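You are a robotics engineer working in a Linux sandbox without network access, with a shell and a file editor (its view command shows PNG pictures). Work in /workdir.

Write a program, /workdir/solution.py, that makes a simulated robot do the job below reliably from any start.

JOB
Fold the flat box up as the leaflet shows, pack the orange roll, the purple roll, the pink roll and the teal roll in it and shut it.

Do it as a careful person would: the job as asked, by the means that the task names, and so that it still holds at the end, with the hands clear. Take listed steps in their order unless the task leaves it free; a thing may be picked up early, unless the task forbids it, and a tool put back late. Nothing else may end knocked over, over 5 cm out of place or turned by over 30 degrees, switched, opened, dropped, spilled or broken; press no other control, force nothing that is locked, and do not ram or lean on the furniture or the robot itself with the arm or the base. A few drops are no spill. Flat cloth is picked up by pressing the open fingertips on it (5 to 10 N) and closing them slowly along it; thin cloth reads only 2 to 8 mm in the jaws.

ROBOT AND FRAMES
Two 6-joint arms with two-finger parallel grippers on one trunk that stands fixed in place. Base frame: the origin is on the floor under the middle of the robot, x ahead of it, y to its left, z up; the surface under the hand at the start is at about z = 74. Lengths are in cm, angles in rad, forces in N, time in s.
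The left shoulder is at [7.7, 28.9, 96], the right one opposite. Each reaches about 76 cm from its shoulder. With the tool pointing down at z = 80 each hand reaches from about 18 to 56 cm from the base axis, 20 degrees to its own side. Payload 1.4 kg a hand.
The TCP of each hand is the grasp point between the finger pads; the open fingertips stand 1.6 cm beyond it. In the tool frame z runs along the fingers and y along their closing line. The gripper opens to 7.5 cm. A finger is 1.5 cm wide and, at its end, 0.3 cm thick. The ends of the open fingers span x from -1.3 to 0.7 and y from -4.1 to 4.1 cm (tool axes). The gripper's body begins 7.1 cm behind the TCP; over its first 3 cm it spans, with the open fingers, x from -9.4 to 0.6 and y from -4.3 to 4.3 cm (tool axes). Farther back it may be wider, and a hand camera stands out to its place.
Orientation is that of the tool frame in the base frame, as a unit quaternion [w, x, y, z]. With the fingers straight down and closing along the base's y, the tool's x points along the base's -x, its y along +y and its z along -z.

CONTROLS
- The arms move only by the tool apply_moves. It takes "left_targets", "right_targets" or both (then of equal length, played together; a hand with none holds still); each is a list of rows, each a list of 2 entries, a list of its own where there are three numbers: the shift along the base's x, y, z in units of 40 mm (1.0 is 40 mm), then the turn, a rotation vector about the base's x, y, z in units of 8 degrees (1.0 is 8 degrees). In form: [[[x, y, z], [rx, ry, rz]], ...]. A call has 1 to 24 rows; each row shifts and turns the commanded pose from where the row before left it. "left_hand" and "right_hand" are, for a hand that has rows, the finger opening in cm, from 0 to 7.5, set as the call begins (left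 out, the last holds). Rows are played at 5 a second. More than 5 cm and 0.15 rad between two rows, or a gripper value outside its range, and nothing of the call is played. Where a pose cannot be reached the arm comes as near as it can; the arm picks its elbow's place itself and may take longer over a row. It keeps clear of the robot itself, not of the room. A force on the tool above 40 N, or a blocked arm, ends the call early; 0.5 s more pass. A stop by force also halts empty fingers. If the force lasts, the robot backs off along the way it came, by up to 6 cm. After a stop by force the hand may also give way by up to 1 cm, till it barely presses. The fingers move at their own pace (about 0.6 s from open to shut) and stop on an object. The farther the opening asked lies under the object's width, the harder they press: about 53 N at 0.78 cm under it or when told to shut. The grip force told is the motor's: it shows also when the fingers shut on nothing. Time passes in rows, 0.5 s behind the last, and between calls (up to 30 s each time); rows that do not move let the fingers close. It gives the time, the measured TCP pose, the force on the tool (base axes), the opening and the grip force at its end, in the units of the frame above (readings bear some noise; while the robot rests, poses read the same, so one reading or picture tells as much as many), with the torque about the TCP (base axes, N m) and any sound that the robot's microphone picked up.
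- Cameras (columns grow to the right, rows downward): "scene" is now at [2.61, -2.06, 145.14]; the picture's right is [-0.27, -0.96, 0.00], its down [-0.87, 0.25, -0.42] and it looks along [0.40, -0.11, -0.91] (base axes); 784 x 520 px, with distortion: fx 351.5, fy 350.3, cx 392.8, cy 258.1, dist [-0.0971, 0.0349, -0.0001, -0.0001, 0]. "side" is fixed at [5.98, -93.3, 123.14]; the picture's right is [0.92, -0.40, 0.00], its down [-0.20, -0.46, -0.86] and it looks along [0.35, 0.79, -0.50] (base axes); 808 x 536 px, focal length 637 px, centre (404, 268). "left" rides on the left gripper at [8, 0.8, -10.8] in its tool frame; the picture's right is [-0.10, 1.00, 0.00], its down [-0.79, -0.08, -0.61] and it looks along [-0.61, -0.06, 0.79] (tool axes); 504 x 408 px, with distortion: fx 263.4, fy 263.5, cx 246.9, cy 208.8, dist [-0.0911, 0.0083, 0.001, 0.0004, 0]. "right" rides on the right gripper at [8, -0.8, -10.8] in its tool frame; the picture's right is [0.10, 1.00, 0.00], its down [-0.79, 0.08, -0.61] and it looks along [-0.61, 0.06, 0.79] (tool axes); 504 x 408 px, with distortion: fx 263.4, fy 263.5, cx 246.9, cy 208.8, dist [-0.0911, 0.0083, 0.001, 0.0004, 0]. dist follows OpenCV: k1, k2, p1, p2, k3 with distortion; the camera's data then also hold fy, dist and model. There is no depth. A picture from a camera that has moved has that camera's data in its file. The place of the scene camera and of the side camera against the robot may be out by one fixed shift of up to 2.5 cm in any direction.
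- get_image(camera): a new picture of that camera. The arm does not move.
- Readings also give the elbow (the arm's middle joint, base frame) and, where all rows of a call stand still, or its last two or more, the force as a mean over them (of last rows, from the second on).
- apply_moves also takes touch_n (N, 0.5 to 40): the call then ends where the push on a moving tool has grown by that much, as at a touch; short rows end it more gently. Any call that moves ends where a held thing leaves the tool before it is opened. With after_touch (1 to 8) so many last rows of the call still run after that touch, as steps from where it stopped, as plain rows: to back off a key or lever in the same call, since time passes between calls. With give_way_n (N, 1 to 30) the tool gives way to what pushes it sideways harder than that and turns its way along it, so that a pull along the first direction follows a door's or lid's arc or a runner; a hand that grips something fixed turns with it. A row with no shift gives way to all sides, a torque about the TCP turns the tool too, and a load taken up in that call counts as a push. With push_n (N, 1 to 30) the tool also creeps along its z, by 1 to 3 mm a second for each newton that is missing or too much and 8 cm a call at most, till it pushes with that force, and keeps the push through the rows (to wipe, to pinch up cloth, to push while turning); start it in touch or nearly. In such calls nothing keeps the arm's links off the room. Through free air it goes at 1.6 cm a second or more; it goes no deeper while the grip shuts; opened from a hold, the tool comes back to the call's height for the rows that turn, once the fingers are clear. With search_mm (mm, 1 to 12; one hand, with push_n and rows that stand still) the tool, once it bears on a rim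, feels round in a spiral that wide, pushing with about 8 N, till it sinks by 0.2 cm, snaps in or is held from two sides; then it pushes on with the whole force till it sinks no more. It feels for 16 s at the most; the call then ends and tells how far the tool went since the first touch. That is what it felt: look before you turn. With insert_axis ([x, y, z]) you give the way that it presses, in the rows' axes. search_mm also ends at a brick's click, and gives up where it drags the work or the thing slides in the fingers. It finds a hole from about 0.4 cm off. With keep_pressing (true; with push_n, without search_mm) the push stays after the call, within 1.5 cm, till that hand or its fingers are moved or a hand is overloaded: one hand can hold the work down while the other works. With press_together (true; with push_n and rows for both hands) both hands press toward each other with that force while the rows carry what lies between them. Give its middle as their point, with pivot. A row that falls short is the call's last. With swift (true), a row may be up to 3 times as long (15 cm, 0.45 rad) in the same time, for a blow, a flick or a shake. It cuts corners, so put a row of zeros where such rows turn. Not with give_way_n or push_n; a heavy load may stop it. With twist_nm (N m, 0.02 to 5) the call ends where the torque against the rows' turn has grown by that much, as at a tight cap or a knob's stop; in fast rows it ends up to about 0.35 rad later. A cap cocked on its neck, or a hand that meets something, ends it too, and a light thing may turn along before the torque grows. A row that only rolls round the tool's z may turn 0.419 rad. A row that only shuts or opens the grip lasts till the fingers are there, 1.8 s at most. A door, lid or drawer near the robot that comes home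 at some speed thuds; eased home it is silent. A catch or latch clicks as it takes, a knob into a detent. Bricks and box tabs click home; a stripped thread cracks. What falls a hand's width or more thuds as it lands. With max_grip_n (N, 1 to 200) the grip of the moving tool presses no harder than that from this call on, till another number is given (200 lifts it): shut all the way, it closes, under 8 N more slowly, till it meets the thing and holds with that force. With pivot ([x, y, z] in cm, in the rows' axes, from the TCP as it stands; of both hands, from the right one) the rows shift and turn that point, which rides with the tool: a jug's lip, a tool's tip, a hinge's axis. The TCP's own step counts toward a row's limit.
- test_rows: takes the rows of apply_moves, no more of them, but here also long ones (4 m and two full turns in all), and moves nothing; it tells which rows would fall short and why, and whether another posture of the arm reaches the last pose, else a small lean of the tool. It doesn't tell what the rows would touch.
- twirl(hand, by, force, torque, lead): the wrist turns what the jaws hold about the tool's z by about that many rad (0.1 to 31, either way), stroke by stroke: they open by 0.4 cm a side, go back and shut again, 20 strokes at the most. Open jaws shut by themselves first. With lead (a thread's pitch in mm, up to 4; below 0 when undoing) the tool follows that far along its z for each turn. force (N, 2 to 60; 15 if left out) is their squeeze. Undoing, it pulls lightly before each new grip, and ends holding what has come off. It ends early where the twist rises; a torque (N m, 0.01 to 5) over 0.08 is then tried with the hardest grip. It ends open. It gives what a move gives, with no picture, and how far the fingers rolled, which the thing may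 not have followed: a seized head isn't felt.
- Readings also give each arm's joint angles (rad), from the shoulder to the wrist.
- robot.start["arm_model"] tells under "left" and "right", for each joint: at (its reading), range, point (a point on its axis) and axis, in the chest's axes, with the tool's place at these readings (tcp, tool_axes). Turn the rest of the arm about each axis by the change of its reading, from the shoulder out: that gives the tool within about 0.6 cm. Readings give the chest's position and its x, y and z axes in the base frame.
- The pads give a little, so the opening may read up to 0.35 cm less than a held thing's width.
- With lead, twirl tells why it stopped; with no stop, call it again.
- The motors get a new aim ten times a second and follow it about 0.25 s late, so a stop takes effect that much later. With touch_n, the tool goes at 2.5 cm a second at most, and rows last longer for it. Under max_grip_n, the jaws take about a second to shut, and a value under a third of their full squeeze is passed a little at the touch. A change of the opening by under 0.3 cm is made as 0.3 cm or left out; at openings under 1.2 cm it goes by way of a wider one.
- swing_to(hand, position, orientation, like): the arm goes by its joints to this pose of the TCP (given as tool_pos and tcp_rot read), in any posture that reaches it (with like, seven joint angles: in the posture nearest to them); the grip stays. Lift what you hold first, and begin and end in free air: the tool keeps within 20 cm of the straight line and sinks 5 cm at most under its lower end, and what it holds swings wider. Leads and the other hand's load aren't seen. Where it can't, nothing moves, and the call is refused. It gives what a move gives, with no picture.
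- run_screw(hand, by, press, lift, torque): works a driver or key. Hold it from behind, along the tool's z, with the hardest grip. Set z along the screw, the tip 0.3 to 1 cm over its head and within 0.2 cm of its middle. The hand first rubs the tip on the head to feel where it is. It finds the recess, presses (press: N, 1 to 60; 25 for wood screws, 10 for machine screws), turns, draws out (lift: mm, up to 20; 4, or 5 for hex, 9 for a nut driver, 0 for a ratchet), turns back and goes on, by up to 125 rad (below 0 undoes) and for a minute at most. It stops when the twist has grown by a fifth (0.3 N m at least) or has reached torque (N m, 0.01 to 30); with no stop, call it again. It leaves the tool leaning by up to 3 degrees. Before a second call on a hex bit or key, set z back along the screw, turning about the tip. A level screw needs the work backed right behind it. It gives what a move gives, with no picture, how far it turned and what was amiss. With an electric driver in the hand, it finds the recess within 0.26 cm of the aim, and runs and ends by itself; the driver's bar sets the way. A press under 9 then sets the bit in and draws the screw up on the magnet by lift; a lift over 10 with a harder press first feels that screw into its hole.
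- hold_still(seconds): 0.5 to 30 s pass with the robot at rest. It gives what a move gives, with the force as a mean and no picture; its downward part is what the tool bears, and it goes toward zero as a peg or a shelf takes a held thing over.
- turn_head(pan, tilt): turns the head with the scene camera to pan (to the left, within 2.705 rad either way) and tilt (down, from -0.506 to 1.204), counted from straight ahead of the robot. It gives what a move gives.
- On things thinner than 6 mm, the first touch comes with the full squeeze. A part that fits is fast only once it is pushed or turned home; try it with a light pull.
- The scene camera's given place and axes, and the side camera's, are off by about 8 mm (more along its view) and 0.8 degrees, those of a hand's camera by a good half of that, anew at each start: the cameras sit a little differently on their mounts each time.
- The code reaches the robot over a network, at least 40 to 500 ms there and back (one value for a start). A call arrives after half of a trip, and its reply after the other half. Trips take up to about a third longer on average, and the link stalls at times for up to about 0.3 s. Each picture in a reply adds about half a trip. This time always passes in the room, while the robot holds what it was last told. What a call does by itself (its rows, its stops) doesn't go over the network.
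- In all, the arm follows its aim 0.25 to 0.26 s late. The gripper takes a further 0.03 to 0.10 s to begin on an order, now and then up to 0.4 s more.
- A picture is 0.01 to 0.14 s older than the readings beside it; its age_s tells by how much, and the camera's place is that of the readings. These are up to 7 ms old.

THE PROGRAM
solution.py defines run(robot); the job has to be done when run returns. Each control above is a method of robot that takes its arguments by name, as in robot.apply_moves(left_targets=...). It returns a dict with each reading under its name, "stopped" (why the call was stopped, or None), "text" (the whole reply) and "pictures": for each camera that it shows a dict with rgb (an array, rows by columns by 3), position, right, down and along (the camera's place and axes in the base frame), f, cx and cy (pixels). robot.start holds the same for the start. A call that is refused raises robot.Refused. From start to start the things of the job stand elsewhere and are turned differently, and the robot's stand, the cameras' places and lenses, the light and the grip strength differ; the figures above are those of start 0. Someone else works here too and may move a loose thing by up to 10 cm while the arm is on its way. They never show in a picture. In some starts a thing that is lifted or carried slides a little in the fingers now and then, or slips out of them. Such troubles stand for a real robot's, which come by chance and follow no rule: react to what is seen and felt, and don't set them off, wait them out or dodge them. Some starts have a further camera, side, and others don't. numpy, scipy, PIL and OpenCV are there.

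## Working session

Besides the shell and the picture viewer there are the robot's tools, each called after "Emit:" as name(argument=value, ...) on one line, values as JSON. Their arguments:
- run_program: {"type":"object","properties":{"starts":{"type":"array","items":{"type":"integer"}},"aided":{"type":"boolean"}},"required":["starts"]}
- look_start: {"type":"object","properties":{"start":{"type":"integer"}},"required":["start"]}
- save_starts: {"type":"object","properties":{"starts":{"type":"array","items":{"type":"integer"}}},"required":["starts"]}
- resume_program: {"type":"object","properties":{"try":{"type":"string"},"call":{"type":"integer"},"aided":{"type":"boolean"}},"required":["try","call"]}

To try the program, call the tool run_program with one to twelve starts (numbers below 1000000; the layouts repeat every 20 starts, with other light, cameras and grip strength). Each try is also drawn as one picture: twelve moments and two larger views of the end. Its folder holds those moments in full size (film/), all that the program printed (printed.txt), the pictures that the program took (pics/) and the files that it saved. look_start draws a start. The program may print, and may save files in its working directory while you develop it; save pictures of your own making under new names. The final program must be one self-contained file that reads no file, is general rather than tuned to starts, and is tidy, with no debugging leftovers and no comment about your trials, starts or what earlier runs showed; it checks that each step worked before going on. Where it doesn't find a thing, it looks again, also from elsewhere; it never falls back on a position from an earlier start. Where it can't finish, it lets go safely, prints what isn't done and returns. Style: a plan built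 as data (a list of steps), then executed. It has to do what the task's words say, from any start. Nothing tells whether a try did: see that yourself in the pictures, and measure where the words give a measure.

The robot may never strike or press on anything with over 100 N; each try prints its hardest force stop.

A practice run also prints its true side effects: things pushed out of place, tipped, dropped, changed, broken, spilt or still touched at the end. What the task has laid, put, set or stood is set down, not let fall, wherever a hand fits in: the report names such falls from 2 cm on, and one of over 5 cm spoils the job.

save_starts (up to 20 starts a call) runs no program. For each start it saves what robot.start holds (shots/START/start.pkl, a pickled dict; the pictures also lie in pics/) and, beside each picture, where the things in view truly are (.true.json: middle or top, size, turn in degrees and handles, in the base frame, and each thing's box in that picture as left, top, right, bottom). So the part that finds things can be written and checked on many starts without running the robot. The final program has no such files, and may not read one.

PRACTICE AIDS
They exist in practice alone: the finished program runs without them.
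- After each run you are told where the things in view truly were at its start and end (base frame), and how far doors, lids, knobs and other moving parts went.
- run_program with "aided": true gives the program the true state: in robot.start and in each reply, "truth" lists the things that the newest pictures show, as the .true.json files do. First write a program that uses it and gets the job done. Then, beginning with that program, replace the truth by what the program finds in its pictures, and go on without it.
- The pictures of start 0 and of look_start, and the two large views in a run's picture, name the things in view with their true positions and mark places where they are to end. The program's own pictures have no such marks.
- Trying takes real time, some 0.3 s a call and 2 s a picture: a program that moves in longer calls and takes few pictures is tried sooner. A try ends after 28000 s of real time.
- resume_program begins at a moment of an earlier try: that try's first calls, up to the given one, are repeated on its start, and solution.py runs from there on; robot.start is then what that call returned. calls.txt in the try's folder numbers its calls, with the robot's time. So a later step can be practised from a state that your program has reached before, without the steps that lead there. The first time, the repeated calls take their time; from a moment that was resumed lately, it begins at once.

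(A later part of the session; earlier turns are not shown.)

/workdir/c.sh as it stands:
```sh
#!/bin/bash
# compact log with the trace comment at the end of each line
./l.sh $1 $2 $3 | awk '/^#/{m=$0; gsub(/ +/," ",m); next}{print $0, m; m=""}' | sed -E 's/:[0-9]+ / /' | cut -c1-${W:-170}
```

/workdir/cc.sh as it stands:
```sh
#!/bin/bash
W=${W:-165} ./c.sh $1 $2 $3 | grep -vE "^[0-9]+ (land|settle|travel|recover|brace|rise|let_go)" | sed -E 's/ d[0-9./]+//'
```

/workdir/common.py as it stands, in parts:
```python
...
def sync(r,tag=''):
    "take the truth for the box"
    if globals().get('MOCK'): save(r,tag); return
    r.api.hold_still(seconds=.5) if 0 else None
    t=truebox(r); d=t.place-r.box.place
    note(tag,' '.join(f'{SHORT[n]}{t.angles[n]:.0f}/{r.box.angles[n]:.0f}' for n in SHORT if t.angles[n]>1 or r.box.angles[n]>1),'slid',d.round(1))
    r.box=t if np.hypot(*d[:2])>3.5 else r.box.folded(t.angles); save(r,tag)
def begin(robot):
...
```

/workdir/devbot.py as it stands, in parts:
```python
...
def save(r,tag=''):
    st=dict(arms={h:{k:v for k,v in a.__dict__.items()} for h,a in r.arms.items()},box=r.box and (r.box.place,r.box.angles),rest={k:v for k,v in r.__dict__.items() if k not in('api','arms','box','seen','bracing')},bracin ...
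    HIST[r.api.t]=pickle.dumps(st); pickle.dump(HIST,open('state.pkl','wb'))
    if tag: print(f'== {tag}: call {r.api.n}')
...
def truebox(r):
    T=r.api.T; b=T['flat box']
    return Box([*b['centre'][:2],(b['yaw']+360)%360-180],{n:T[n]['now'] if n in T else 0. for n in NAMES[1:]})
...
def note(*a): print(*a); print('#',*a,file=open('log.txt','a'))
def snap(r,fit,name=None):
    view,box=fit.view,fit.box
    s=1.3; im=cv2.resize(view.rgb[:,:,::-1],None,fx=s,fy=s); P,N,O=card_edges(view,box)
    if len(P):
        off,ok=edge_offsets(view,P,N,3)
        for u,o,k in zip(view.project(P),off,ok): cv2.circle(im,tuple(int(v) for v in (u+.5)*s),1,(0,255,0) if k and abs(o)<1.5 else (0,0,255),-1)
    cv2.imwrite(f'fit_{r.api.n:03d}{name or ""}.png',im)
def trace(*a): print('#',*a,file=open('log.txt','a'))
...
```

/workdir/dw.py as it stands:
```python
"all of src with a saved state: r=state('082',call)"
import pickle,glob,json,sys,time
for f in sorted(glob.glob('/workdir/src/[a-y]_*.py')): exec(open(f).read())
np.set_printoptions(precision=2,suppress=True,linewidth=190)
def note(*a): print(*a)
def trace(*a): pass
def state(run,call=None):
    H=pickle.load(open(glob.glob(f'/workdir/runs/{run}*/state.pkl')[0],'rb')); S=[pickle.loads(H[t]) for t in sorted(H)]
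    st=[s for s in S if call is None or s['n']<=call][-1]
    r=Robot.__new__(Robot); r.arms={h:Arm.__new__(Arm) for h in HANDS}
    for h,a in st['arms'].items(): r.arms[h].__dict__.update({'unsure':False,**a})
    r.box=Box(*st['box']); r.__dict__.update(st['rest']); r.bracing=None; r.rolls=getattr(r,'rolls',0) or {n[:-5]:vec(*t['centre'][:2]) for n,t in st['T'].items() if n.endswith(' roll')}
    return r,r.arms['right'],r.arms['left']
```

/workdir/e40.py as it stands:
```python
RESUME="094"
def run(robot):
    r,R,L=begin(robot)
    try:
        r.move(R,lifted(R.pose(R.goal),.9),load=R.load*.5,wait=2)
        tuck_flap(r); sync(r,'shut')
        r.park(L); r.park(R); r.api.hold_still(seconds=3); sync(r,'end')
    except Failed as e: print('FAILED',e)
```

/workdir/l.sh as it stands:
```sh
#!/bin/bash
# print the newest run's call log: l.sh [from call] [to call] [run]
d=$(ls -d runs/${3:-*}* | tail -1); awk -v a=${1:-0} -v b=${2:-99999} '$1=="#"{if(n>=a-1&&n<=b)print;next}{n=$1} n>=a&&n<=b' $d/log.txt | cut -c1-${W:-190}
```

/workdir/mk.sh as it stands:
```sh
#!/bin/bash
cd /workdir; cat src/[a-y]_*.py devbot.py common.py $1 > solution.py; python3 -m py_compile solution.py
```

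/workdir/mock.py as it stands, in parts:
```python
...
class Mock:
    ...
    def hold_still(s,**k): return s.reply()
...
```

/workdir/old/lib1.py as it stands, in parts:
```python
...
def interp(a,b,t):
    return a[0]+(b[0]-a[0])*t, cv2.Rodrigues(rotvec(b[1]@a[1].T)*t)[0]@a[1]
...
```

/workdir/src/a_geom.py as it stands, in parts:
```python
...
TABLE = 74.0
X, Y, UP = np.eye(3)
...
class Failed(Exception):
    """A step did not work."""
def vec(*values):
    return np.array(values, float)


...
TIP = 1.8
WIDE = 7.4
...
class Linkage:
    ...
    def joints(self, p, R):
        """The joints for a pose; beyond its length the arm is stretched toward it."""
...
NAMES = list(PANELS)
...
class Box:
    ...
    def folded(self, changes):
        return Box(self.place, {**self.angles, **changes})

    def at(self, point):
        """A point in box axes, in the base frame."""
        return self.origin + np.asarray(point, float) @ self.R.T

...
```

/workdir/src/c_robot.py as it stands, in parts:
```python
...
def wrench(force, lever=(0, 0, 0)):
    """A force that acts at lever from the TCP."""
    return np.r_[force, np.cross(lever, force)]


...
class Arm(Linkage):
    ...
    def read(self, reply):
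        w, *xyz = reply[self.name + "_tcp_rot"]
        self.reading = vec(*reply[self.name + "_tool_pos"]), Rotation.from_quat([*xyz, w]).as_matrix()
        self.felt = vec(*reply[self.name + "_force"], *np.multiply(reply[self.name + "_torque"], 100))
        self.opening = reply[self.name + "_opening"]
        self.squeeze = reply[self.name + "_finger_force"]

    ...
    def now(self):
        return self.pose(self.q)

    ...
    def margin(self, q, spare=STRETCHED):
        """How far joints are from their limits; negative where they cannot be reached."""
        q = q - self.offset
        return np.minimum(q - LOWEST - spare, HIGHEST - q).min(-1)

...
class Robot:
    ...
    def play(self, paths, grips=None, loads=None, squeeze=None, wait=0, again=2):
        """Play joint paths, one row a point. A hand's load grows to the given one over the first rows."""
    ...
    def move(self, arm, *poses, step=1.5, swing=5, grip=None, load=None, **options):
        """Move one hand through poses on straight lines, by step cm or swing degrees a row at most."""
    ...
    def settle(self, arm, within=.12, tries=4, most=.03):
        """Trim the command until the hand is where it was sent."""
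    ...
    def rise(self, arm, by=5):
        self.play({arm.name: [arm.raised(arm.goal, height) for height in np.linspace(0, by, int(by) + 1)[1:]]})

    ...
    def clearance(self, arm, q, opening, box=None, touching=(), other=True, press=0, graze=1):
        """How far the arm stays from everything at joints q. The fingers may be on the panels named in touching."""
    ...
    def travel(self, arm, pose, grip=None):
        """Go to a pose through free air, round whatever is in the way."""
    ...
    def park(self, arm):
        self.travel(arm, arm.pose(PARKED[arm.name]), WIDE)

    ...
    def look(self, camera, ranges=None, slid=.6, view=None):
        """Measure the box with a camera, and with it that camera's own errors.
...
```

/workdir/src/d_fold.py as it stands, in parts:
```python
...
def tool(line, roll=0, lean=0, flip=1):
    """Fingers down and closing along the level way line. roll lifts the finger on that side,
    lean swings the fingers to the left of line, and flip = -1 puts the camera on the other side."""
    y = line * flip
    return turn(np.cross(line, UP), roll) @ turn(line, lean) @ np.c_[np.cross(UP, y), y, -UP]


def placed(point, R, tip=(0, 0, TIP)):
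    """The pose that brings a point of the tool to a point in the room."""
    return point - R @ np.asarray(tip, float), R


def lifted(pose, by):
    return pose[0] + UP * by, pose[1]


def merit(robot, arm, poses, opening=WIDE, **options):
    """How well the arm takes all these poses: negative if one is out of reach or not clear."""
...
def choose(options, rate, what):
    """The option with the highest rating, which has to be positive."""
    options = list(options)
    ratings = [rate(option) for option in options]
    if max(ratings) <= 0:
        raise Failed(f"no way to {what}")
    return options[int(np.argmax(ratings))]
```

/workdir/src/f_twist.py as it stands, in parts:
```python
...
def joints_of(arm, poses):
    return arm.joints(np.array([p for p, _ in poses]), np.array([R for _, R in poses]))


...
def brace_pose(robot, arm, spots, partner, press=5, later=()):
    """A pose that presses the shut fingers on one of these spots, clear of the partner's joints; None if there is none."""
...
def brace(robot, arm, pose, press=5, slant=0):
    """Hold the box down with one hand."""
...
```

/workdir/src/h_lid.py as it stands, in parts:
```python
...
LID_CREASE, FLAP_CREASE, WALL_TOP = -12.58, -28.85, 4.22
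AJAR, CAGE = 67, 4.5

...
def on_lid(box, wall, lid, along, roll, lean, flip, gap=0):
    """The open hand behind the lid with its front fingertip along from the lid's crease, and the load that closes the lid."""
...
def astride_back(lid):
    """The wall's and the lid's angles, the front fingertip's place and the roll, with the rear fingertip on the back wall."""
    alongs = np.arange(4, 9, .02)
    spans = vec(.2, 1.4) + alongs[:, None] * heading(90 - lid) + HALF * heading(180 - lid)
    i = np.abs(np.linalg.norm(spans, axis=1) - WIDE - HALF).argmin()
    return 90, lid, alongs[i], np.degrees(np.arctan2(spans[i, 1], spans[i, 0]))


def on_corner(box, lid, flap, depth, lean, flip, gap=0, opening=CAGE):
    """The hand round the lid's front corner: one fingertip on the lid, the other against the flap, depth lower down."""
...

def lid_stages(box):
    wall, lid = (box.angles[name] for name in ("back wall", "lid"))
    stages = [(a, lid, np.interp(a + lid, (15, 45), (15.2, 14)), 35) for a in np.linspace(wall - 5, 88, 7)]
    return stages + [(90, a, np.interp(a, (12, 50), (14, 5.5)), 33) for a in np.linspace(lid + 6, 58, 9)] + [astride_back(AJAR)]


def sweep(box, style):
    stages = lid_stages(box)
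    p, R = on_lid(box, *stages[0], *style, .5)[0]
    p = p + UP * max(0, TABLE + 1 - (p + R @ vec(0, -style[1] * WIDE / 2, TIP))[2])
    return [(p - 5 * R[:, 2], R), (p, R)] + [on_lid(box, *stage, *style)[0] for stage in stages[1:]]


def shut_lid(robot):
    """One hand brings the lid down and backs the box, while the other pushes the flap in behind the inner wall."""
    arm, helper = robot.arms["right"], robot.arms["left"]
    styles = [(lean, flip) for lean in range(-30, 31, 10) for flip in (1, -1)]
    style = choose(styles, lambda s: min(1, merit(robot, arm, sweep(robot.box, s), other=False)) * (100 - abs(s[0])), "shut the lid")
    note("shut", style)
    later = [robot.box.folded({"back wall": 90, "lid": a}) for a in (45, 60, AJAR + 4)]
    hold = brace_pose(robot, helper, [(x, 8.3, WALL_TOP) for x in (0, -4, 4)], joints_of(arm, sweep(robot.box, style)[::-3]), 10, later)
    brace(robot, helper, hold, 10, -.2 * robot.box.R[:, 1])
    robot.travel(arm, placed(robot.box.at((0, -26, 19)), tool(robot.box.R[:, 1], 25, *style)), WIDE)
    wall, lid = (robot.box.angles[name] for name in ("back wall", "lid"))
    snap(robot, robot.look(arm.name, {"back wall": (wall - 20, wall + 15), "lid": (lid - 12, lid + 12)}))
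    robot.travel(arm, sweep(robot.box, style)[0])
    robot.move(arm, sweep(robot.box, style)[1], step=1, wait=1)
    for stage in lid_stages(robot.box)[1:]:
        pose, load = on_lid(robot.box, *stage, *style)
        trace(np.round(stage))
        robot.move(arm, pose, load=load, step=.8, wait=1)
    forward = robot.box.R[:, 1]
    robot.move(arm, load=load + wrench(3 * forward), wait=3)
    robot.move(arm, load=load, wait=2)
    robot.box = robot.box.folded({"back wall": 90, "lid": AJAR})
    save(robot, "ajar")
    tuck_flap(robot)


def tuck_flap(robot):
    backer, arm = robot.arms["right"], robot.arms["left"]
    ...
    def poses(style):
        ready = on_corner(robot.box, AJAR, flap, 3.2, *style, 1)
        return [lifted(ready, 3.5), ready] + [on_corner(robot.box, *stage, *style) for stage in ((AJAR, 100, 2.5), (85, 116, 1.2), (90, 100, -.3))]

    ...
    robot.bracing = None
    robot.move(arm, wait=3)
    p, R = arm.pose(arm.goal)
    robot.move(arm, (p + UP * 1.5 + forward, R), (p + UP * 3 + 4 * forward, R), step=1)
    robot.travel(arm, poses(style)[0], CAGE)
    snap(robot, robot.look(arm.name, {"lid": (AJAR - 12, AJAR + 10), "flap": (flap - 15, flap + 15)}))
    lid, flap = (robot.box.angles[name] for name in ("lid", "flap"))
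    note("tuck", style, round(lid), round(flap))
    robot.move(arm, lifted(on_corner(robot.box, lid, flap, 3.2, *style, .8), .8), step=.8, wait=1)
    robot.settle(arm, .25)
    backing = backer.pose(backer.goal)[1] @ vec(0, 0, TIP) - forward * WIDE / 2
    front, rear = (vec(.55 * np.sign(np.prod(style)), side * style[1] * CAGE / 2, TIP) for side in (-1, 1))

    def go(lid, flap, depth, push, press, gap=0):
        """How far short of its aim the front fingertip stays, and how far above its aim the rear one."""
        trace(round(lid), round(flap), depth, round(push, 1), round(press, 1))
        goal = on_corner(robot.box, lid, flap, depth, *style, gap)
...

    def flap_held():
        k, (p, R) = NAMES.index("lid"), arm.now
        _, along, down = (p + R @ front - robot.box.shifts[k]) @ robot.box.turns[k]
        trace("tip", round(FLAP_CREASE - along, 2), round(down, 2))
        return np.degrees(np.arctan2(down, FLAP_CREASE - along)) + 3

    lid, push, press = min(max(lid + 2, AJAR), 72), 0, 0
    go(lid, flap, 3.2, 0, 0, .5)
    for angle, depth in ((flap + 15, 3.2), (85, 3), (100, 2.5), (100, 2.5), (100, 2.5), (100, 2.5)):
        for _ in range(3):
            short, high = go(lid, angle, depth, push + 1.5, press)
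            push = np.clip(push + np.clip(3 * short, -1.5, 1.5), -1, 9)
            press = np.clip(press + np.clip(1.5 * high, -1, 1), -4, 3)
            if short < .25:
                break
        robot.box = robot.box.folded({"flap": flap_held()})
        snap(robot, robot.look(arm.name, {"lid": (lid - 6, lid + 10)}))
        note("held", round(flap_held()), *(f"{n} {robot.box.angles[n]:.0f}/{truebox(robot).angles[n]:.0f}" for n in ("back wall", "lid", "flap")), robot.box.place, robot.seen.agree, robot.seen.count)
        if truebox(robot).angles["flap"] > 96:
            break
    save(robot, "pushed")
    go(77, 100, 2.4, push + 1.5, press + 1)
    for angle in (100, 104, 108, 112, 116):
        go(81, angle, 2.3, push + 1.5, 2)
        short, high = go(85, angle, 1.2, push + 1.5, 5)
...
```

Emit:
resume_program(try="094_start18", call=932, aided=true)

```text
start 18: the program ran to its end; ended at 1719 s after 52 calls; force stops 0; side effects: none; picture: runs/095_start18/film.png
truly, at the start (base frame, cm): flat box middle [39.5, -10.4, 74.1], turned 173.0 degrees; orange roll middle [35.6, 22.7, 75.5], turned -141.0 degrees; flat box inside top [39.4, -10.5, 74.3], turned 173.0 degrees; purple roll middle [35.4, 14.1, 75.5], turned -106.0 degrees; pink roll middle [44.2, 22.6, 75.5], turned -71.0 degrees; teal roll middle [44.0, 14.0, 75.5], turned -36.0 degrees; flat box right side middle [29.4, -9.2, 74.1], turned to 0.0 degrees (shut 90.0, open 0.0); flat box right front ear middle [30.7, 1.5, 74.1], turned to 0.0 degrees (shut 90.0, open 0.0); label roll tray middle [39.8, 18.4, 74.6], turned -91.0 degrees; flat box right back ear middle [28.2, -19.7, 74.1], turned to 0.0 degrees (shut 90.0, open 0.0); flat box front wall middle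 [40.7, 0.2, 74.1], turned to -0.0 degrees (shut 90.0, open 0.0); flat box wall top middle [40.9, 2.5, 74.1], turned to 0.0 degrees (shut 90.0, open 0.0); flat box back wall middle [38.2, -20.9, 74.1], turned to -0.0 degrees (shut 90.0, open 0.0); flat box inner wall middle [41.2, 4.7, 74.1], turned to 0.0 degrees (shut 90.0, open 0.0); flat box right lid wing middle [27.9, -30.2, 74.1], turned to 0.0 degrees (shut 90.0, open 0.0); flat box left side middle [49.5, -11.5, 74.1], turned to 0.0 degrees (shut 90.0, open 0.0)
truly, at the end (base frame, cm): flat box middle [41.8, -15.4, 74.1], turned 157.0 degrees; orange roll middle [37.3, -17.0, 75.4], turned -93.0 degrees; flat box inside top [41.7, -15.5, 74.3], turned 157.0 degrees; purple roll middle [43.2, -19.3, 75.4], turned 180.0 degrees; pink roll middle [40.2, -11.2, 75.4], turned -117.0 degrees; teal roll middle [45.3, -14.0, 75.4], turned -62.0 degrees; label roll tray middle [39.9, 18.1, 74.6], turned -90.0 degrees; flat box lid middle [38.7, -22.5, 84.8], turned to 58.8 degrees (shut 90.0, open 0.0); flat box lid flap middle [40.1, -19.3, 93.8], turned to -10.0 degrees (shut 90.0, open 0.0); flat box right lid wing middle [32.3, -18.2, 84.5], turned to 94.2 degrees (shut 90.0, open 0.0); flat box back wall middle [37.9, -24.4, 75.7], turned to 54.1 degrees (shut 90.0, open 0.0); flat box left lid wing middle [46.4, -24.1, 84.5], turned to 91.4 degrees (shut 90.0, open 0.0)
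truly, parts that move: flat box right side turns from 90 (shut) to 0 (open) degrees: 0 at the start, 0 to 89.4 on the way, 89.4 at the end; flat box right front ear turns from 90 (shut) to 0 (open) degrees: 0 at the start, 0 to 89.5 on the way, 89.5 at the end; flat box right back ear turns from 90 (shut) to 0 (open) degrees: 0 at the start, 0 to 90.1 on the way, 87.9 at the end; flat box front wall turns from 90 (shut) to 0 (open) degrees: -0 at the start, -0 to 89.3 on the way, 89.2 at the end; flat box wall top turns from 90 (shut) to 0 (open) degrees: 0 at the start, 0 to 90.9 on the way, 90.9 at the end; flat box back wall turns from 90 (shut) to 0 (open) degrees: -0 at the start, -0 to 90.7 on the way, 54.1 at the end; flat box inner wall turns from 90 (shut) to 0 (open) degrees: 0 at the start, 0 to 88.2 on the way, 88.1 at the end; flat box right lid wing turns from 90 (shut) to 0 (open) degrees: 0 at the start, 0 to 96.1 on the way, 94.2 at the end
tuck (20, -1) 59 50
held 69 back wall 94/88 lid 64/69 flap 82/48 [ 39.52 -15.69  -8.84] 141 211
held 41 back wall 95/84 lid 69/73 flap 76/43 [ 39.55 -15.98  -9.54] 121 201
held 48 back wall 92/84 lid 69/75 flap 24/28 [ 39.63 -15.96 -11.14] 111 181
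held 44 back wall 92/84 lid 71/76 flap 56/24 [ 39.93 -16.27 -11.64] 130 199
held 56 back wall 91/84 lid 69/75 flap 39/26 [ 39.88 -16.54 -12.93] 116 189
held 56 back wall 90/84 lid 69/75 flap 57/27 [ 40.13 -16.79 -13.44] 134 200
== pushed: call 963
STOP 967 stopped in row 5 (left hand): the held thing left the tool; the commanded pose is now the measured one
== pressed: call 978
shut fs89/88 ns89/93 ffe90/90 nfe90/90 fbe89/88 nbe89/90 fw89/97 wt91/91 iw88/88 bw82/90 lid69/90 fwg91/90 nwg94/99 flap-11/88 slid [-0.4 -3.3 -2.6]
== shut: call 980
end fs89/89 ns89/89 ffe90/90 nfe90/90 fbe87/89 nbe88/89 fw89/89 wt91/91 iw88/88 bw54/82 lid59/69 fwg91/91 nwg94/94 slid [ 1.7  1.4 -9.6]
== end: call 984
```

```bash
cd /workdir && ./cc.sh 932 966 095 | sed -E 's/ T[-0-9,]+//g' | cut -c1-170; ls runs/095*/fit*; cat mont.py | head -30
```

```text
933 run R3 e-0.5,-0.2,-0.7 r-2,1,-1 F-1,0,-2 o7.4g0 | fs89 ns89 ffe90 nfe90 fbe90 nbe90 fw89 wt91 iw88 bw91 lid62 fwg93 nwg96 flap48 B38.8,-16.7,-11.0 
934 tuck_flap L4 e-0.1,-0.3,0.2 r0,0,0 F1,-1,-1 o0.0g4 |  
935 tuck_flap L6 e0.6,-0.2,0.1 r1,-1,0 F5,-2,-1 o0.0g4 |  
938 tuck_flap L3 e0.0,-0.3,0.4 r0,0,0 F-4,3,-1 o4.5g0 | lid61 # tuck (20, -1) 59 50
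941 go L5 e-0.6,0.2,-0.4 r1,1,0 F3,-3,0 o4.5g0 R5 e-0.3,-0.3,-0.5 r-2,1,-1 F0,0,-2 o7.4g0 | lid69 # 67 50 3.2 0 0
942 go L5 e-0.6,0.0,0.0 r0,1,0 F-3,4,1 o4.5g0 R5 e-0.3,-0.2,-0.4 r-2,1,-1 F0,0,-2 o7.4g0 | bw88 # 67 65 3.2 1.5 0
944 go L5 e-0.7,0.4,0.2 r0,2,0 F-5,7,3 o4.5g4 R5 e-0.1,-0.2,-0.3 r-2,1,-1 F0,-1,-2 o7.4g1 | fbe89 bw86 lid72 flap44 B39.0,-17.1,-12.0 # 67 85 3 1
945 go L5 e-0.8,0.3,0.1 r0,2,0 F-4,7,1 o4.5g5 R5 e0.0,-0.3,-0.3 r-3,1,-1 F1,-3,-2 o7.4g1 | lid73 # 67 85 3 2.9 0.2
946 go L5 e-0.6,0.2,0.1 r0,2,0 F-3,7,4 o4.5g5 R5 e0.0,-0.3,-0.3 r-3,1,-1 F1,-3,-2 o7.4g2 | bw84 flap43 # 67 85 3 3.7 0.2
948 go L5 e-0.5,1.3,0.5 r1,2,0 F-4,11,5 o4.7g12 R5 e0.1,-0.6,-0.4 r-3,0,-1 F0,-4,-1 o7.4g2 | nbe89 bw84 lid74 flap30 B39.2,-17.4,-13.0 # 67 100
949 go L5 e-0.5,1.3,0.4 r2,2,0 F-4,12,6 o4.7g14 R5 e0.1,-0.6,-0.4 r-3,0,-1 F0,-5,-1 o7.4g3 | flap29 # 67 100 2.5 5.9 1.0
950 go L5 e-0.5,1.4,0.2 r2,2,0 F-5,13,5 o4.7g14 R5 e0.1,-0.7,-0.4 r-3,0,-1 F1,-8,-2 o7.4g4 | flap28 # 67 100 2.5 7.4 1.5
952 go L5 e-0.5,1.8,-0.2 r3,2,1 F-4,15,6 o4.7g15 R5 e0.2,-0.9,-0.4 r-4,0,-2 F0,-8,-1 o7.4g3 | lid76 flap24 B39.3,-17.7,-13.0 # 67 100 2.5 8.9 1.
953 go L5 e-0.3,1.6,-0.2 r2,2,1 F-2,13,7 o4.7g16 R5 e0.1,-0.8,-0.4 r-4,1,-1 F-2,-8,-1 o7.4g4 |  B39.3,-17.7,-14.0 # 67 100 2.5 10.4
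954 go L5 e-0.2,1.6,-0.1 r2,2,1 F-2,14,7 o4.7g16 R5 e0.2,-0.9,-0.4 r-4,0,-1 F0,-9,-1 o7.4g4 |  # 67 100 2.5 10.5 0.7
956 go L5 e-0.6,1.6,0.0 r3,2,1 F-4,14,6 o4.7g15 R5 e0.1,-1.1,-0.5 r-4,0,-2 F0,-11,-1 o7.4g5 |  # 67 100 2.5 10.5 0.4
957 go L5 e-0.8,1.7,0.0 r3,2,1 F-6,17,6 o4.7g14 R5 e0.1,-1.1,-0.4 r-4,0,-1 F0,-10,1 o7.4g4 | lid75 flap26 B39.4,-18.0,-15.0 # 67 100 
958 go L5 e-0.5,1.4,0.2 r2,2,0 F-4,14,7 o4.7g14 R5 e0.1,-1.1,-0.5 r-4,0,-2 F0,-10,-2 o7.4g6 |  # 67 100 2.5 10.5 -0.1
960 go L5 e-0.4,1.7,0.2 r3,2,1 F-4,16,8 o4.7g14 R5 e0.3,-1.3,-0.5 r-5,0,-2 F0,-10,0 o7.4g4 | flap27 # 67 100 2.5 10.5 0.0
961 go L5 e-0.3,1.6,0.2 r2,2,1 F-3,15,7 o4.7g13 R5 e0.2,-1.3,-0.5 r-5,0,-2 F0,-10,-1 o7.4g5 |  B39.5,-18.2,-16.0 # 67 100 2.5 10.5 0.
962 go L5 e-0.2,1.5,0.3 r2,1,1 F-1,13,7 o4.7g14 R5 e0.3,-1.3,-0.5 r-5,0,-2 F1,-11,-2 o7.4g5 |  # 67 100 2.5 10.5 0.3
964 go L5 e-0.1,1.9,-0.7 r4,1,2 F4,10,4 o4.7g16 R5 e0.2,-1.3,-0.5 r-5,0,-2 F0,-10,2 o7.4g4 | bw86 lid87 nwg94 flap15 # 77 100 2.4 10.
965 go L5 e-0.2,2.0,-1.0 r5,1,2 F4,10,0 o4.7g12 R5 e0.3,-1.4,-0.5 r-5,0,-2 F1,-11,-1 o7.4g4 | lid91 flap9 B39.4,-18.5,-15.0 # 81 100 
966 go L5 e-0.9,2.3,-1.1 r3,4,1 F-3,17,8 o4.6g10 R5 e0.2,-1.4,-0.5 r-5,0,-2 F0,-10,-1 o7.4g4 | lid93 flap-8 B39.5,-18.5,-16.0 # 85 1
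runs/095_start18/fit_937.png
runs/095_start18/fit_943.png
runs/095_start18/fit_947.png
runs/095_start18/fit_951.png
runs/095_start18/fit_955.png
runs/095_start18/fit_959.png
runs/095_start18/fit_963.png
import cv2,numpy as np,glob,sys
# usage: mont.py glob [cols] [crop x0,y0,x1,y1|-] [scale] [idx list]
fs=sorted(glob.glob(sys.argv[1])); cols=int(sys.argv[2]) if len(sys.argv)>2 else 4
if len(sys.argv)>5: fs=eval('fs'+sys.argv[5]) if sys.argv[5][0]=='[' else [fs[int(i)] for i in sys.argv[5].split(',')]
ims=[]
for f in fs:
    im=cv2.imread(f)
    if len(sys.argv)>3 and sys.argv[3]!='-':
        x0,y0,x1,y1=map(int,sys.argv[3].split(','));im=im[y0:y1,x0:x1]
    s=float(sys.argv[4]) if len(sys.argv)>4 else 1
    im=cv2.resize(im,None,fx=s,fy=s,interpolation=cv2.INTER_CUBIC if s>=1 else cv2.INTER_AREA)
    cv2.putText(im,f.split('/')[-1][:-4],(3,14),0,.5,(0,255,255),1);ims.append(im)
H=max(i.shape[0] for i in ims);W=max(i.shape[1] for i in ims)
ims=[cv2.copyMakeBorder(i,0,H-i.shape[0],0,W-i.shape[1],0) for i in ims]
ims+=[ims[0]*0]*(-len(ims)%cols)
cv2.imwrite('v/m.png',np.vstack([np.hstack(ims[k:k+cols]) for k in range(0,len(ims),cols)]))
```

```bash
cd /workdir && python3 mont.py 'runs/095*/fit*' 3 - .8 0,1,2
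```

```text
(no output)
```

View /workdir/v/m.png

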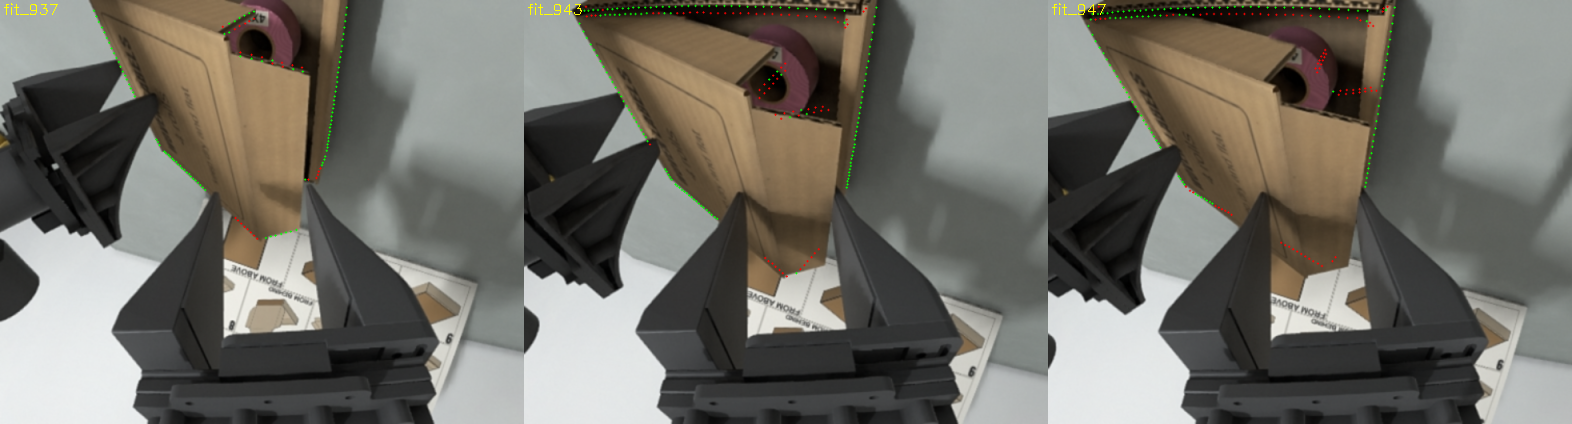

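```bash
cd /workdir && python3 - <<'E'
s=open('src/h_lid.py').read()
s=s.replace("ready = on_corner(robot.box, AJAR, flap, 3.2, *style, 1)","ready = on_corner(robot.box, AJAR, flap, 1.6, *style, 1)")
s=s.replace("lifted(on_corner(robot.box, lid, flap, 3.2, *style, .8), .8)","lifted(on_corner(robot.box, lid, flap, 1.6, *style, .8), .8)")
s=s.replace("go(lid, flap, 3.2, 0, 0, .5)","go(lid, flap, 1.6, 0, 0, .5)")
s=s.replace("((flap + 15, 3.2), (85, 3), (100, 2.5), (100, 2.5), (100, 2.5), (100, 2.5))","((flap + 15, 2), (85, 2.3), (100, 2.4), (100, 2.4), (100, 2.4), (100, 2.4))")
s=s.replace('''        robot.box = robot.box.folded({"flap": flap_held()})
        snap(robot, robot.look(arm.name, {"lid": (lid - 6, lid + 10)}))''','''        snap(robot, robot.look(arm.name, {"lid": (lid - 6, lid + 10), "flap": (40, 115)}))''')
open('src/h_lid.py','w').write(s)
E
./mk.sh e40.py
```

```text
(no output)
```

Emit:
resume_program(try="094_start18", call=932, aided=true)

```text
start 18: the program ran to its end; ended at 1679 s after 43 calls; force stops 0; side effects: none; picture: runs/096_start18/film.png
truly, at the start (base frame, cm): flat box middle [39.5, -10.4, 74.1], turned 173.0 degrees; orange roll middle [35.6, 22.7, 75.5], turned -141.0 degrees; flat box inside top [39.4, -10.5, 74.3], turned 173.0 degrees; purple roll middle [35.4, 14.1, 75.5], turned -106.0 degrees; pink roll middle [44.2, 22.6, 75.5], turned -71.0 degrees; teal roll middle [44.0, 14.0, 75.5], turned -36.0 degrees; flat box right side middle [29.4, -9.2, 74.1], turned to 0.0 degrees (shut 90.0, open 0.0); flat box right front ear middle [30.7, 1.5, 74.1], turned to 0.0 degrees (shut 90.0, open 0.0); label roll tray middle [39.8, 18.4, 74.6], turned -91.0 degrees; flat box right back ear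 middle [28.2, -19.7, 74.1], turned to 0.0 degrees (shut 90.0, open 0.0); flat box front wall middle [40.7, 0.2, 74.1], turned to -0.0 degrees (shut 90.0, open 0.0); flat box wall top middle [40.9, 2.5, 74.1], turned to 0.0 degrees (shut 90.0, open 0.0); flat box back wall middle [38.2, -20.9, 74.1], turned to -0.0 degrees (shut 90.0, open 0.0); flat box inner wall middle [41.2, 4.7, 74.1], turned to 0.0 degrees (shut 90.0, open 0.0); flat box right lid wing middle [27.9, -30.2, 74.1], turned to 0.0 degrees (shut 90.0, open 0.0); flat box left side middle [49.5, -11.5, 74.1], turned to 0.0 degrees (shut 90.0, open 0.0)
truly, at the end (base frame, cm): flat box middle [39.2, -16.3, 74.1], turned 169.0 degrees; flat box inside top [39.2, -16.5, 74.3], turned 169.0 degrees; pink roll middle [35.3, -14.1, 75.4], turned -153.0 degrees; label roll tray middle [39.9, 18.1, 74.6], turned -90.0 degrees; flat box right back ear middle [31.7, -23.3, 76.1], turned to 89.6 degrees (shut 90.0, open 0.0); flat box back wall middle [37.5, -24.8, 76.1], turned to 88.6 degrees (shut 90.0, open 0.0)
truly, parts that move: flat box right side turns from 90 (shut) to 0 (open) degrees: 0 at the start, 0 to 89.3 on the way, 89.3 at the end; flat box right front ear turns from 90 (shut) to 0 (open) degrees: 0 at the start, 0 to 89.5 on the way, 89.5 at the end; flat box right back ear turns from 90 (shut) to 0 (open) degrees: 0 at the start, 0 to 90.1 on the way, 89.6 at the end; flat box front wall turns from 90 (shut) to 0 (open) degrees: -0 at the start, -0 to 89.3 on the way, 89.2 at the end; flat box wall top turns from 90 (shut) to 0 (open) degrees: 0 at the start, 0 to 90.8 on the way, 90.8 at the end; flat box back wall turns from 90 (shut) to 0 (open) degrees: -0 at the start, -0 to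 90.6 on the way, 88.6 at the end; flat box inner wall turns from 90 (shut) to 0 (open) degrees: 0 at the start, 0 to 88.1 on the way, 88.1 at the end; flat box right lid wing turns from 90 (shut) to 0 (open) degrees: 0 at the start, 0 to 96.1 on the way, 94.3 at the end
tuck (20, -1) 64 52
held 35 back wall 82/87 lid 75/68 flap 53/59 [ 39.75 -16.13  -9.02] 94 156
held 75 back wall 82/87 lid 74/70 flap 77/78 [ 39.3  -15.74 -10.28] 109 135
held 87 back wall 83/87 lid 78/74 flap 103/90 [ 39.5  -15.89  -9.37] 134 168
held 121 back wall 86/84 lid 72/74 flap 99/107 [ 39.18 -15.36 -11.14] 92 122
== pushed: call 955
== pressed: call 969
shut fs89/88 ns89/94 ffe90/90 nfe90/90 fbe90/88 nbe90/90 fw89/97 wt91/91 iw88/88 bw89/90 lid94/90 fwg93/90 nwg94/96 flap86/88 slid [ 0.  -0.9  0.1]
== shut: call 971
end fs89/89 ns89/89 ffe90/90 nfe90/90 fbe90/90 nbe90/90 fw89/89 wt91/91 iw88/88 bw89/89 lid94/94 fwg93/93 nwg94/94 flap86/86 slid [ 0.  -0.9  0.1]
== end: call 975
```

```bash
cd /workdir && ./c.sh 940 975 096 | sed -E 's/ T[-0-9,]+//g' | cut -c1-170; python3 - <<'E'
import cv2
im=cv2.imread('/workdir/runs/096_start18/film.png'); cv2.imwrite('/workdir/v/m.png',im[600:])
E
```

```text
940 settle L2 e0.2,-0.2,0.4 r0,0,0 F1,0,-2 o4.5g0 |  
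941 settle L2 e0.5,-0.5,0.2 r-1,-1,0 F6,-5,1 o4.5g0 |  
942 settle L2 e0.8,-0.5,0.9 r-2,-2,1 F5,-5,0 o4.5g0 |  
943 settle L2 e0.0,-0.1,0.3 r0,0,0 F-1,2,1 o4.5g0 |  
944 go L5 e0.4,-0.5,1.0 r-1,-2,0 F4,-4,2 o4.5g0 R5 e-0.4,-0.2,-0.5 r-2,1,-1 F0,-1,-2 o7.4g0 | bw89 lid65 # 67 52 1.6 0 0
945 go L5 e0.4,-0.7,1.0 r-1,-1,0 F5,-4,2 o4.5g0 R5 e-0.2,-0.2,-0.4 r-2,1,-1 F-1,-1,-2 o7.4g0 | bw87 lid68 flap59 B38.7,-17.1,-11.0 # 67 67 2 1.5 0
947 go L5 e-0.8,1.4,0.3 r3,1,0 F-5,5,1 o4.5g1 R5 e0.0,-0.2,-0.3 r-2,1,-1 F0,-1,-2 o7.4g1 | lid70 flap64 # 67 85 2.3 0.9 1.0
948 go L5 e-0.7,1.1,0.2 r3,1,0 F-5,6,2 o4.5g2 R5 e0.0,-0.2,-0.3 r-2,1,-1 F0,-2,-2 o7.4g2 | flap69 B39.0,-17.2,-12.0 # 67 85 2.3 2.4 1.2
949 go L5 e-0.4,0.7,0.2 r1,1,0 F-4,5,1 o4.5g2 R5 e0.0,-0.2,-0.3 r-2,0,-1 F0,-4,-3 o7.4g1 | flap78 # 67 85 2.3 3.9 1.3
951 go L5 e0.5,0.4,-0.2 r1,-1,1 F6,-1,1 o4.5g2 R5 e0.0,-0.3,-0.3 r-3,0,-1 F0,-4,-3 o7.4g1 | lid74 flap81 # 67 100 2.4 5.4 1.5
952 go L5 e0.0,0.4,-0.3 r1,0,0 F2,3,0 o4.5g2 R5 e0.0,-0.3,-0.3 r-3,0,-1 F1,-5,-3 o7.4g2 | flap90 B39.0,-17.3,-11.0 # 67 100 2.4 6.4 1.2
954 go L5 e-0.2,0.0,-0.1 r0,1,0 F-6,8,1 o4.5g2 R5 e0.0,-0.3,-0.2 r-3,1,-1 F0,-3,-3 o7.4g2 | bw84 flap107 B39.3,-17.2,-13.0 # 67 100 2.4 7.0 0.7
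956 go L5 e-0.5,-0.9,0.1 r-1,0,-1 F5,1,0 o4.5g2 R5 e0.0,-0.3,-0.2 r-3,1,-1 F0,-5,-2 o7.4g2 | bw89 lid80 flap109 B38.6,-17.2,-9.0 # 77 100 2.4 7.0 1.6
957 go L5 e-0.5,-0.9,0.1 r-1,-1,-1 F5,2,-1 o4.5g2 R5 e0.0,-0.2,-0.2 r-3,1,-1 F-1,-4,-2 o7.4g2 | lid84 # 81 100 2.3 7.0 2
958 go L5 e-0.6,-1.0,0.3 r-3,1,-1 F-3,7,4 o4.5g4 R5 e0.0,-0.4,-0.2 r-3,0,-1 F0,-5,-4 o7.4g4 | bw88 lid85 B38.9,-17.4,-11.0 # 85 100 1.2 7.0 5
959 go L5 e0.0,-1.0,0.5 r-3,0,0 F3,-4,1 o4.6g7 R5 e0.1,-0.3,-0.1 r-3,0,-1 F1,0,-2 o7.4g0 | bw91 lid82 nwg94 flap106 B38.8,-17.1,-11.0 # 85 90 1.2 0 4
960 tuck_flap R3 e0.1,-0.3,-0.1 r-3,0,-1 F1,0,-1 o7.4g0 |  
961 rise R8 e0.1,-0.3,-0.4 r-2,0,-1 F0,1,-1 o7.4g0 |  
962 go L5 e-0.4,0.1,-0.4 r0,1,1 F-3,3,2 o4.5g0 | bw89 lid93 flap87 B39.2,-16.3,-11.0 # 90 90 -0.3 0 5
963 go L5 e-0.3,0.0,-0.6 r0,0,1 F-1,1,5 o4.5g0 |  # 90 90 -0.3 0 8
964 go L2 e-0.4,0.1,-0.6 r0,1,1 F-2,1,8 o4.5g0 d7/0.20/0.08 |  # 90 90 -0.3 0 12
965 go L2 e-0.2,0.0,-0.3 r0,0,0 F0,1,11 o4.5g0 d7/0.19/0.08 |  
966 go L1 e-0.1,-0.1,-0.2 r0,0,0 F1,-1,12 o4.5g0 d7/0.19/0.08 |  
967 go L2 e-0.2,0.0,-0.3 r0,0,1 F-1,0,11 o4.5g0 d7/0.20/0.08 |  # 90 90 -0.3 0 16
968 go L2 e-0.1,-0.1,-0.2 r0,0,1 F1,-1,12 o4.5g0 d7/0.20/0.08 |  
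969 go L1 e-0.1,-0.1,-0.2 r0,0,1 F0,-1,12 o4.5g0 d7/0.20/0.08 |  
970 tuck_flap L5 e0.1,-0.3,0.3 r0,0,1 F-2,2,-1 o4.5g0 |  
971 rise L8 e0.7,-0.7,1.9 r-2,-3,1 F-5,4,0 o4.5g0 |  
972 travel L24 e1.5,-1.0,0.7 r-1,1,0 F3,0,2 o7.4g0 |  # shut fs89/88 ns89/94 ffe90/90 nfe90/90 fbe90/88 nbe90/90 fw89/97 wt91/91 iw88/88 bw89/90 lid94/90 fwg93/90 
973 travel L3 e0.3,-0.2,0.6 r0,0,0 F3,0,2 o7.4g0 |  
974 travel R23 e-0.2,-0.3,-0.2 r0,0,-1 F0,0,-3 o7.4g0 |  
```

View /workdir/v/m.png

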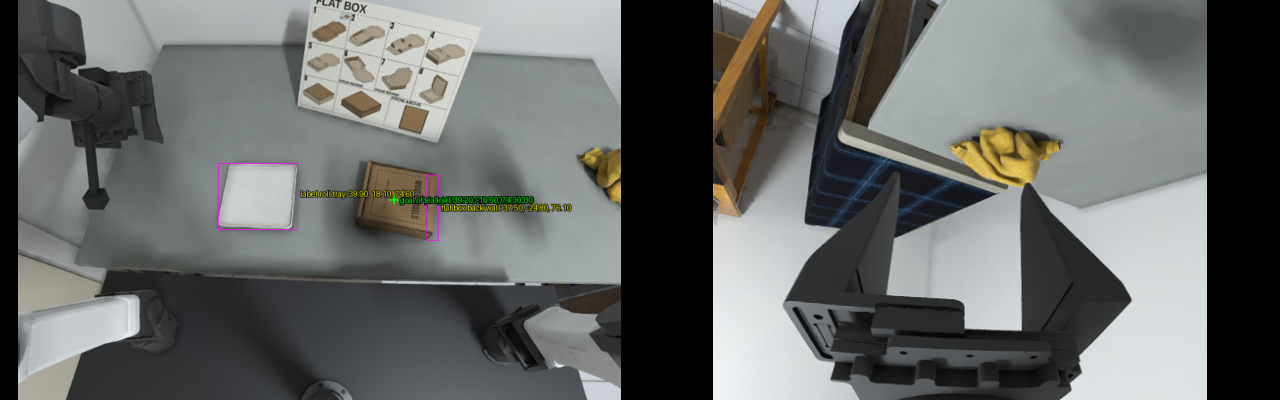

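```bash
cd /workdir
python3 - <<'E'
s=open('src/h_lid.py').read()
i=s.index('def lid_stages')
s=s[:i]+'''def lid_stages(box):
    """The stages of the hand that brings the lid down, from just behind where the lid is."""
    wall, lid = (box.angles[name] for name in ("back wall", "lid"))
    first = min(lid, 10)
    stages = [(a, first, np.interp(a + first, (15, 45), (15.2, 14)), 35) for a in np.linspace(min(wall, 60) - 5, 88, 7)]
    stages += [(90, a, np.interp(a, (12, 50), (14, 5.5)), 33) for a in np.linspace(first + 6, 52, 8)] + [astride_back(AJAR)]
    return [stage for stage in stages if stage[0] + stage[1] > min(wall + lid, 110) - 20]


def sweep(box, style):
    stages = lid_stages(box)
    p, R = on_lid(box, *stages[0], *style, .5)[0]
    p = p + UP * max(0, TABLE + 1 - (p + R @ vec(0, -style[1] * WIDE / 2, TIP))[2])
    return [(p - 5 * R[:, 2], R), (p, R)] + [on_lid(box, *stage, *style)[0] for stage in stages[1:]]


def lower_lid(robot):
    """With the left hand holding the box, the right one stands the back wall up and brings the lid most of the way down."""
    arm, helper = robot.arms["right"], robot.arms["left"]
    style = choose(STYLES, lambda s: min(1, merit(robot, arm, sweep(robot.box, s), other=False)) * (100 - abs(s[0])), "shut the lid")
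    note("shut", style)
    later = [robot.box.folded({"back wall": 90, "lid": a}) for a in (45, AJAR, AJAR + 8)]
    hold = brace_pose(robot, helper, [(x, 8.3, WALL_TOP) for x in (0, -4, 4)], joints_of(arm, sweep(robot.box, style)[::-3]), 10, later)
    brace(robot, helper, hold, 10, -.2 * robot.box.R[:, 1])
    wall, lid = (robot.box.angles[name] for name in ("back wall", "lid"))
    if wall + lid < 60:
        robot.travel(arm, placed(robot.box.at((0, -26, 19)), tool(robot.box.R[:, 1], 25, *style)), WIDE)
        snap(robot, robot.look(arm.name, {"back wall": (wall - 20, wall + 15), "lid": (lid - 12, lid + 12)}))
    robot.travel(arm, sweep(robot.box, style)[0], WIDE)
    robot.move(arm, sweep(robot.box, style)[1], step=1, wait=1)
    for stage in lid_stages(robot.box)[1:]:
        pose, load = on_lid(robot.box, *stage, *style)
        trace(np.round(stage))
        robot.move(arm, pose, load=load, step=.8, wait=1)
    robot.move(arm, (pose[0] + .5 * robot.box.R[:, 1], pose[1]), load=load + wrench(robot.box.R[:, 1]), wait=3)
    robot.box = robot.box.folded({"back wall": 90, "lid": AJAR + 2})
    robot.bracing = None
    robot.move(helper, wait=3)
    p, R = helper.pose(helper.goal)
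    robot.move(helper, (p + robot.box.R @ vec(0, 1, 1.5), R), (p + robot.box.R @ vec(0, 4, 3), R), step=1)


def tucking_poses(box, style):
    ready = on_corner(box, AJAR, box.angles["flap"], 1.6, *style, 1)
    return [lifted(ready, 3.5), ready] + [on_corner(box, *stage, *style) for stage in ((TUCKING, 110, 2.4), (85, 120, 1.2), (90, 90, -.3))]


def tuck_flap(robot, style, beyond):
    """The left hand pushes the flap under the lid and lowers it in behind the inner wall, while the right one backs the box."""
    backer, arm = robot.arms["right"], robot.arms["left"]
    flap, forward = robot.box.angles["flap"], robot.box.R[:, 1]
    robot.move(arm, lifted(on_corner(robot.box, robot.box.angles["lid"], flap, 1.6, *style, .8), .5), step=.8, wait=1)
    robot.settle(arm, .35, 2)
    backing = backer.pose(backer.goal)[1] @ vec(0, 0, TIP) - forward * WIDE / 2
    front, rear = (vec(0, side * style[1] * CAGE / 2, TIP) for side in (-1, 1))

    def go(lid, flap, depth, gap, push, press):
        """How far short of its aim the front fingertip stays, and how far above its aim the rear one."""
        trace(round(lid), round(flap), depth, round(push, 1), round(press, 1))
        goal = on_corner(robot.box, lid, flap, depth, *style, gap)
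        inward, down = robot.box.folded({"lid": lid}).turns[NAMES.index("lid")].T[1:]
        loads = {"left": wrench(push * inward, goal[1] @ front) + wrench(press * down, goal[1] @ rear),
                 "right": wrench(.7 * push * forward, backing)}
        robot.play({"left": np.linspace(arm.goal, arm.joints(*goal), 5)[1:], "right": [backer.goal]}, loads=loads, wait=1)
        shift, swing = arm.now[0] - goal[0], arm.now[1] - goal[1]
        return -(shift + swing @ front) @ inward, (shift + swing @ rear)[2]

    push, press = 1.5, 0
    go(TUCKING, flap, 1.6, .6, 0, 0)
    for angle, depth, gap in ((flap + 15, 2, 0), (85, 2.3, -beyond / 2), (100, 2.4, -beyond)):
        for _ in range(5):
            short, high = go(TUCKING, angle, depth, gap, push, press)
            push = np.clip(push + np.clip(3 * short, -1.5, 1.5), 0, 11)
            press = np.clip(press + np.clip(1.5 * high, -1, 1), -4, 3)
            if short < .25:
                break
    for lid, depth, more in ((77, 2.4, 1), (81, 2.3, 2), (85, 1.2, 5)):
        go(lid, 100, depth, -beyond, push, press + more)
    go(85, 90, 1.2, 1, 0, 1)
    robot.rise(arm, 3)


def shut_lid(robot):
    arm = robot.arms["left"]
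    lower_lid(robot)
    save(robot, "ajar")
    tucks(robot)


def tucks(robot):
    arm = robot.arms["left"]

    def rate(style):
        poses = tucking_poses(robot.box, style)
        return min(1, merit(robot, arm, poses, CAGE, other=False), merit(robot, arm, poses[:4], CAGE)) * (100 - abs(style[0]))

    style = choose(STYLES, rate, "tuck the flap in")
    for beyond in (.3, .7, 1.1, 1.5, None):
        robot.travel(arm, tucking_poses(robot.box, style)[0], CAGE)
        snap(robot, robot.look(arm.name, {"lid": (AJAR - 10, 92), "flap": (25, 100)}, 1))
        note("tuck", style, *(f"{n} {robot.box.angles[n]:.0f}/{truebox(robot).angles[n]:.0f}" for n in ("back wall", "lid", "flap")), robot.box.place, robot.seen.agree, robot.seen.count)
        if robot.box.angles["back wall"] + robot.box.angles["lid"] > 165:
            break
        if beyond is None:
            raise Failed("the flap does not go in")
        tuck_flap(robot, style, beyond)
    robot.move(robot.arms["right"], wait=2)
    robot.rise(robot.arms["right"], 8)
    pose = on_corner(robot.box.folded({"back wall": 90}), 90, 90, -.2, *style, .55)
    robot.move(arm, lifted(pose, 2.5), step=1, wait=1)
    robot.settle(arm, .3, 2)
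    for force in (3, 7, 11):
        robot.move(arm, pose, step=.6, load=wrench(-UP * force, TIP * pose[1][:, 2]), wait=2)
    robot.move(arm, wait=4)
    robot.rise(arm, 8)
    robot.box = robot.box.folded({"back wall": 90, "lid": 90, "flap": 88})
'''
s=s.replace("AJAR, CAGE = 67, 4.5","AJAR, TUCKING, CAGE = 60, 70, 4.5\nSTYLES = [(lean, flip) for lean in range(-30, 31, 10) for flip in (1, -1)]")
open('src/h_lid.py','w').write(s)
E
cat > e40.py <<'E'
RESUME="094"
def run(robot):
    r,R,L=begin(robot)
    try:
        shut_lid(r); sync(r,'shut')
        r.park(L); r.park(R); r.api.hold_still(seconds=20); sync(r,'end')
    except Failed as e: print('FAILED',e)
E
./mk.sh e40.py && python3 mock.py 18 896 2>&1 | tail -12
```

```text
shut (-10, 1)
brace left [-0.   8.3  4.2] [ 0.2 -0.7 -0.7]
== ajar: call 931
FAILED no way to tuck the flap in
```

```bash
cd /workdir && cat > t24.py <<'E'
from dw import *
r,R,L=state('094',932)
for AJ in (60,64,67):
    AJAR=AJ
    r.box=r.box.folded({"back wall":90,"lid":AJAR+2})
    R.aim=R.joints(*on_lid(r.box,*astride_back(AJAR),-10,1)[0])-R.offset
    for st in STYLES:
        P=tucking_poses(r.box,st); q=joints_of(L,P)
        m=L.margin(q)
        if m.min()>-.05: print(AJ,st,m.round(2),r.clearance(L,q,CAGE,touching=NAMES,other=False).round(1),r.clearance(L,q,CAGE,touching=NAMES).round(1))
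E
python3 t24.py
```

```text
60 (30, -1) [0.27 0.41 0.94 0.96 0.68] [ 5.3  5.3  2.7  0.1 -0.2] [ 5.2  3.7  1.5  0.1 -0.2]
64 (30, -1) [0.27 0.41 0.94 0.96 0.68] [5.3 5.3 2.9 1.  0.6] [4.6 3.3 1.2 1.  0.6]
67 (30, -1) [0.27 0.41 0.94 0.96 0.68] [5.3 5.3 3.6 1.7 1.3] [3.9 2.8 1.  1.3 0.6]
```

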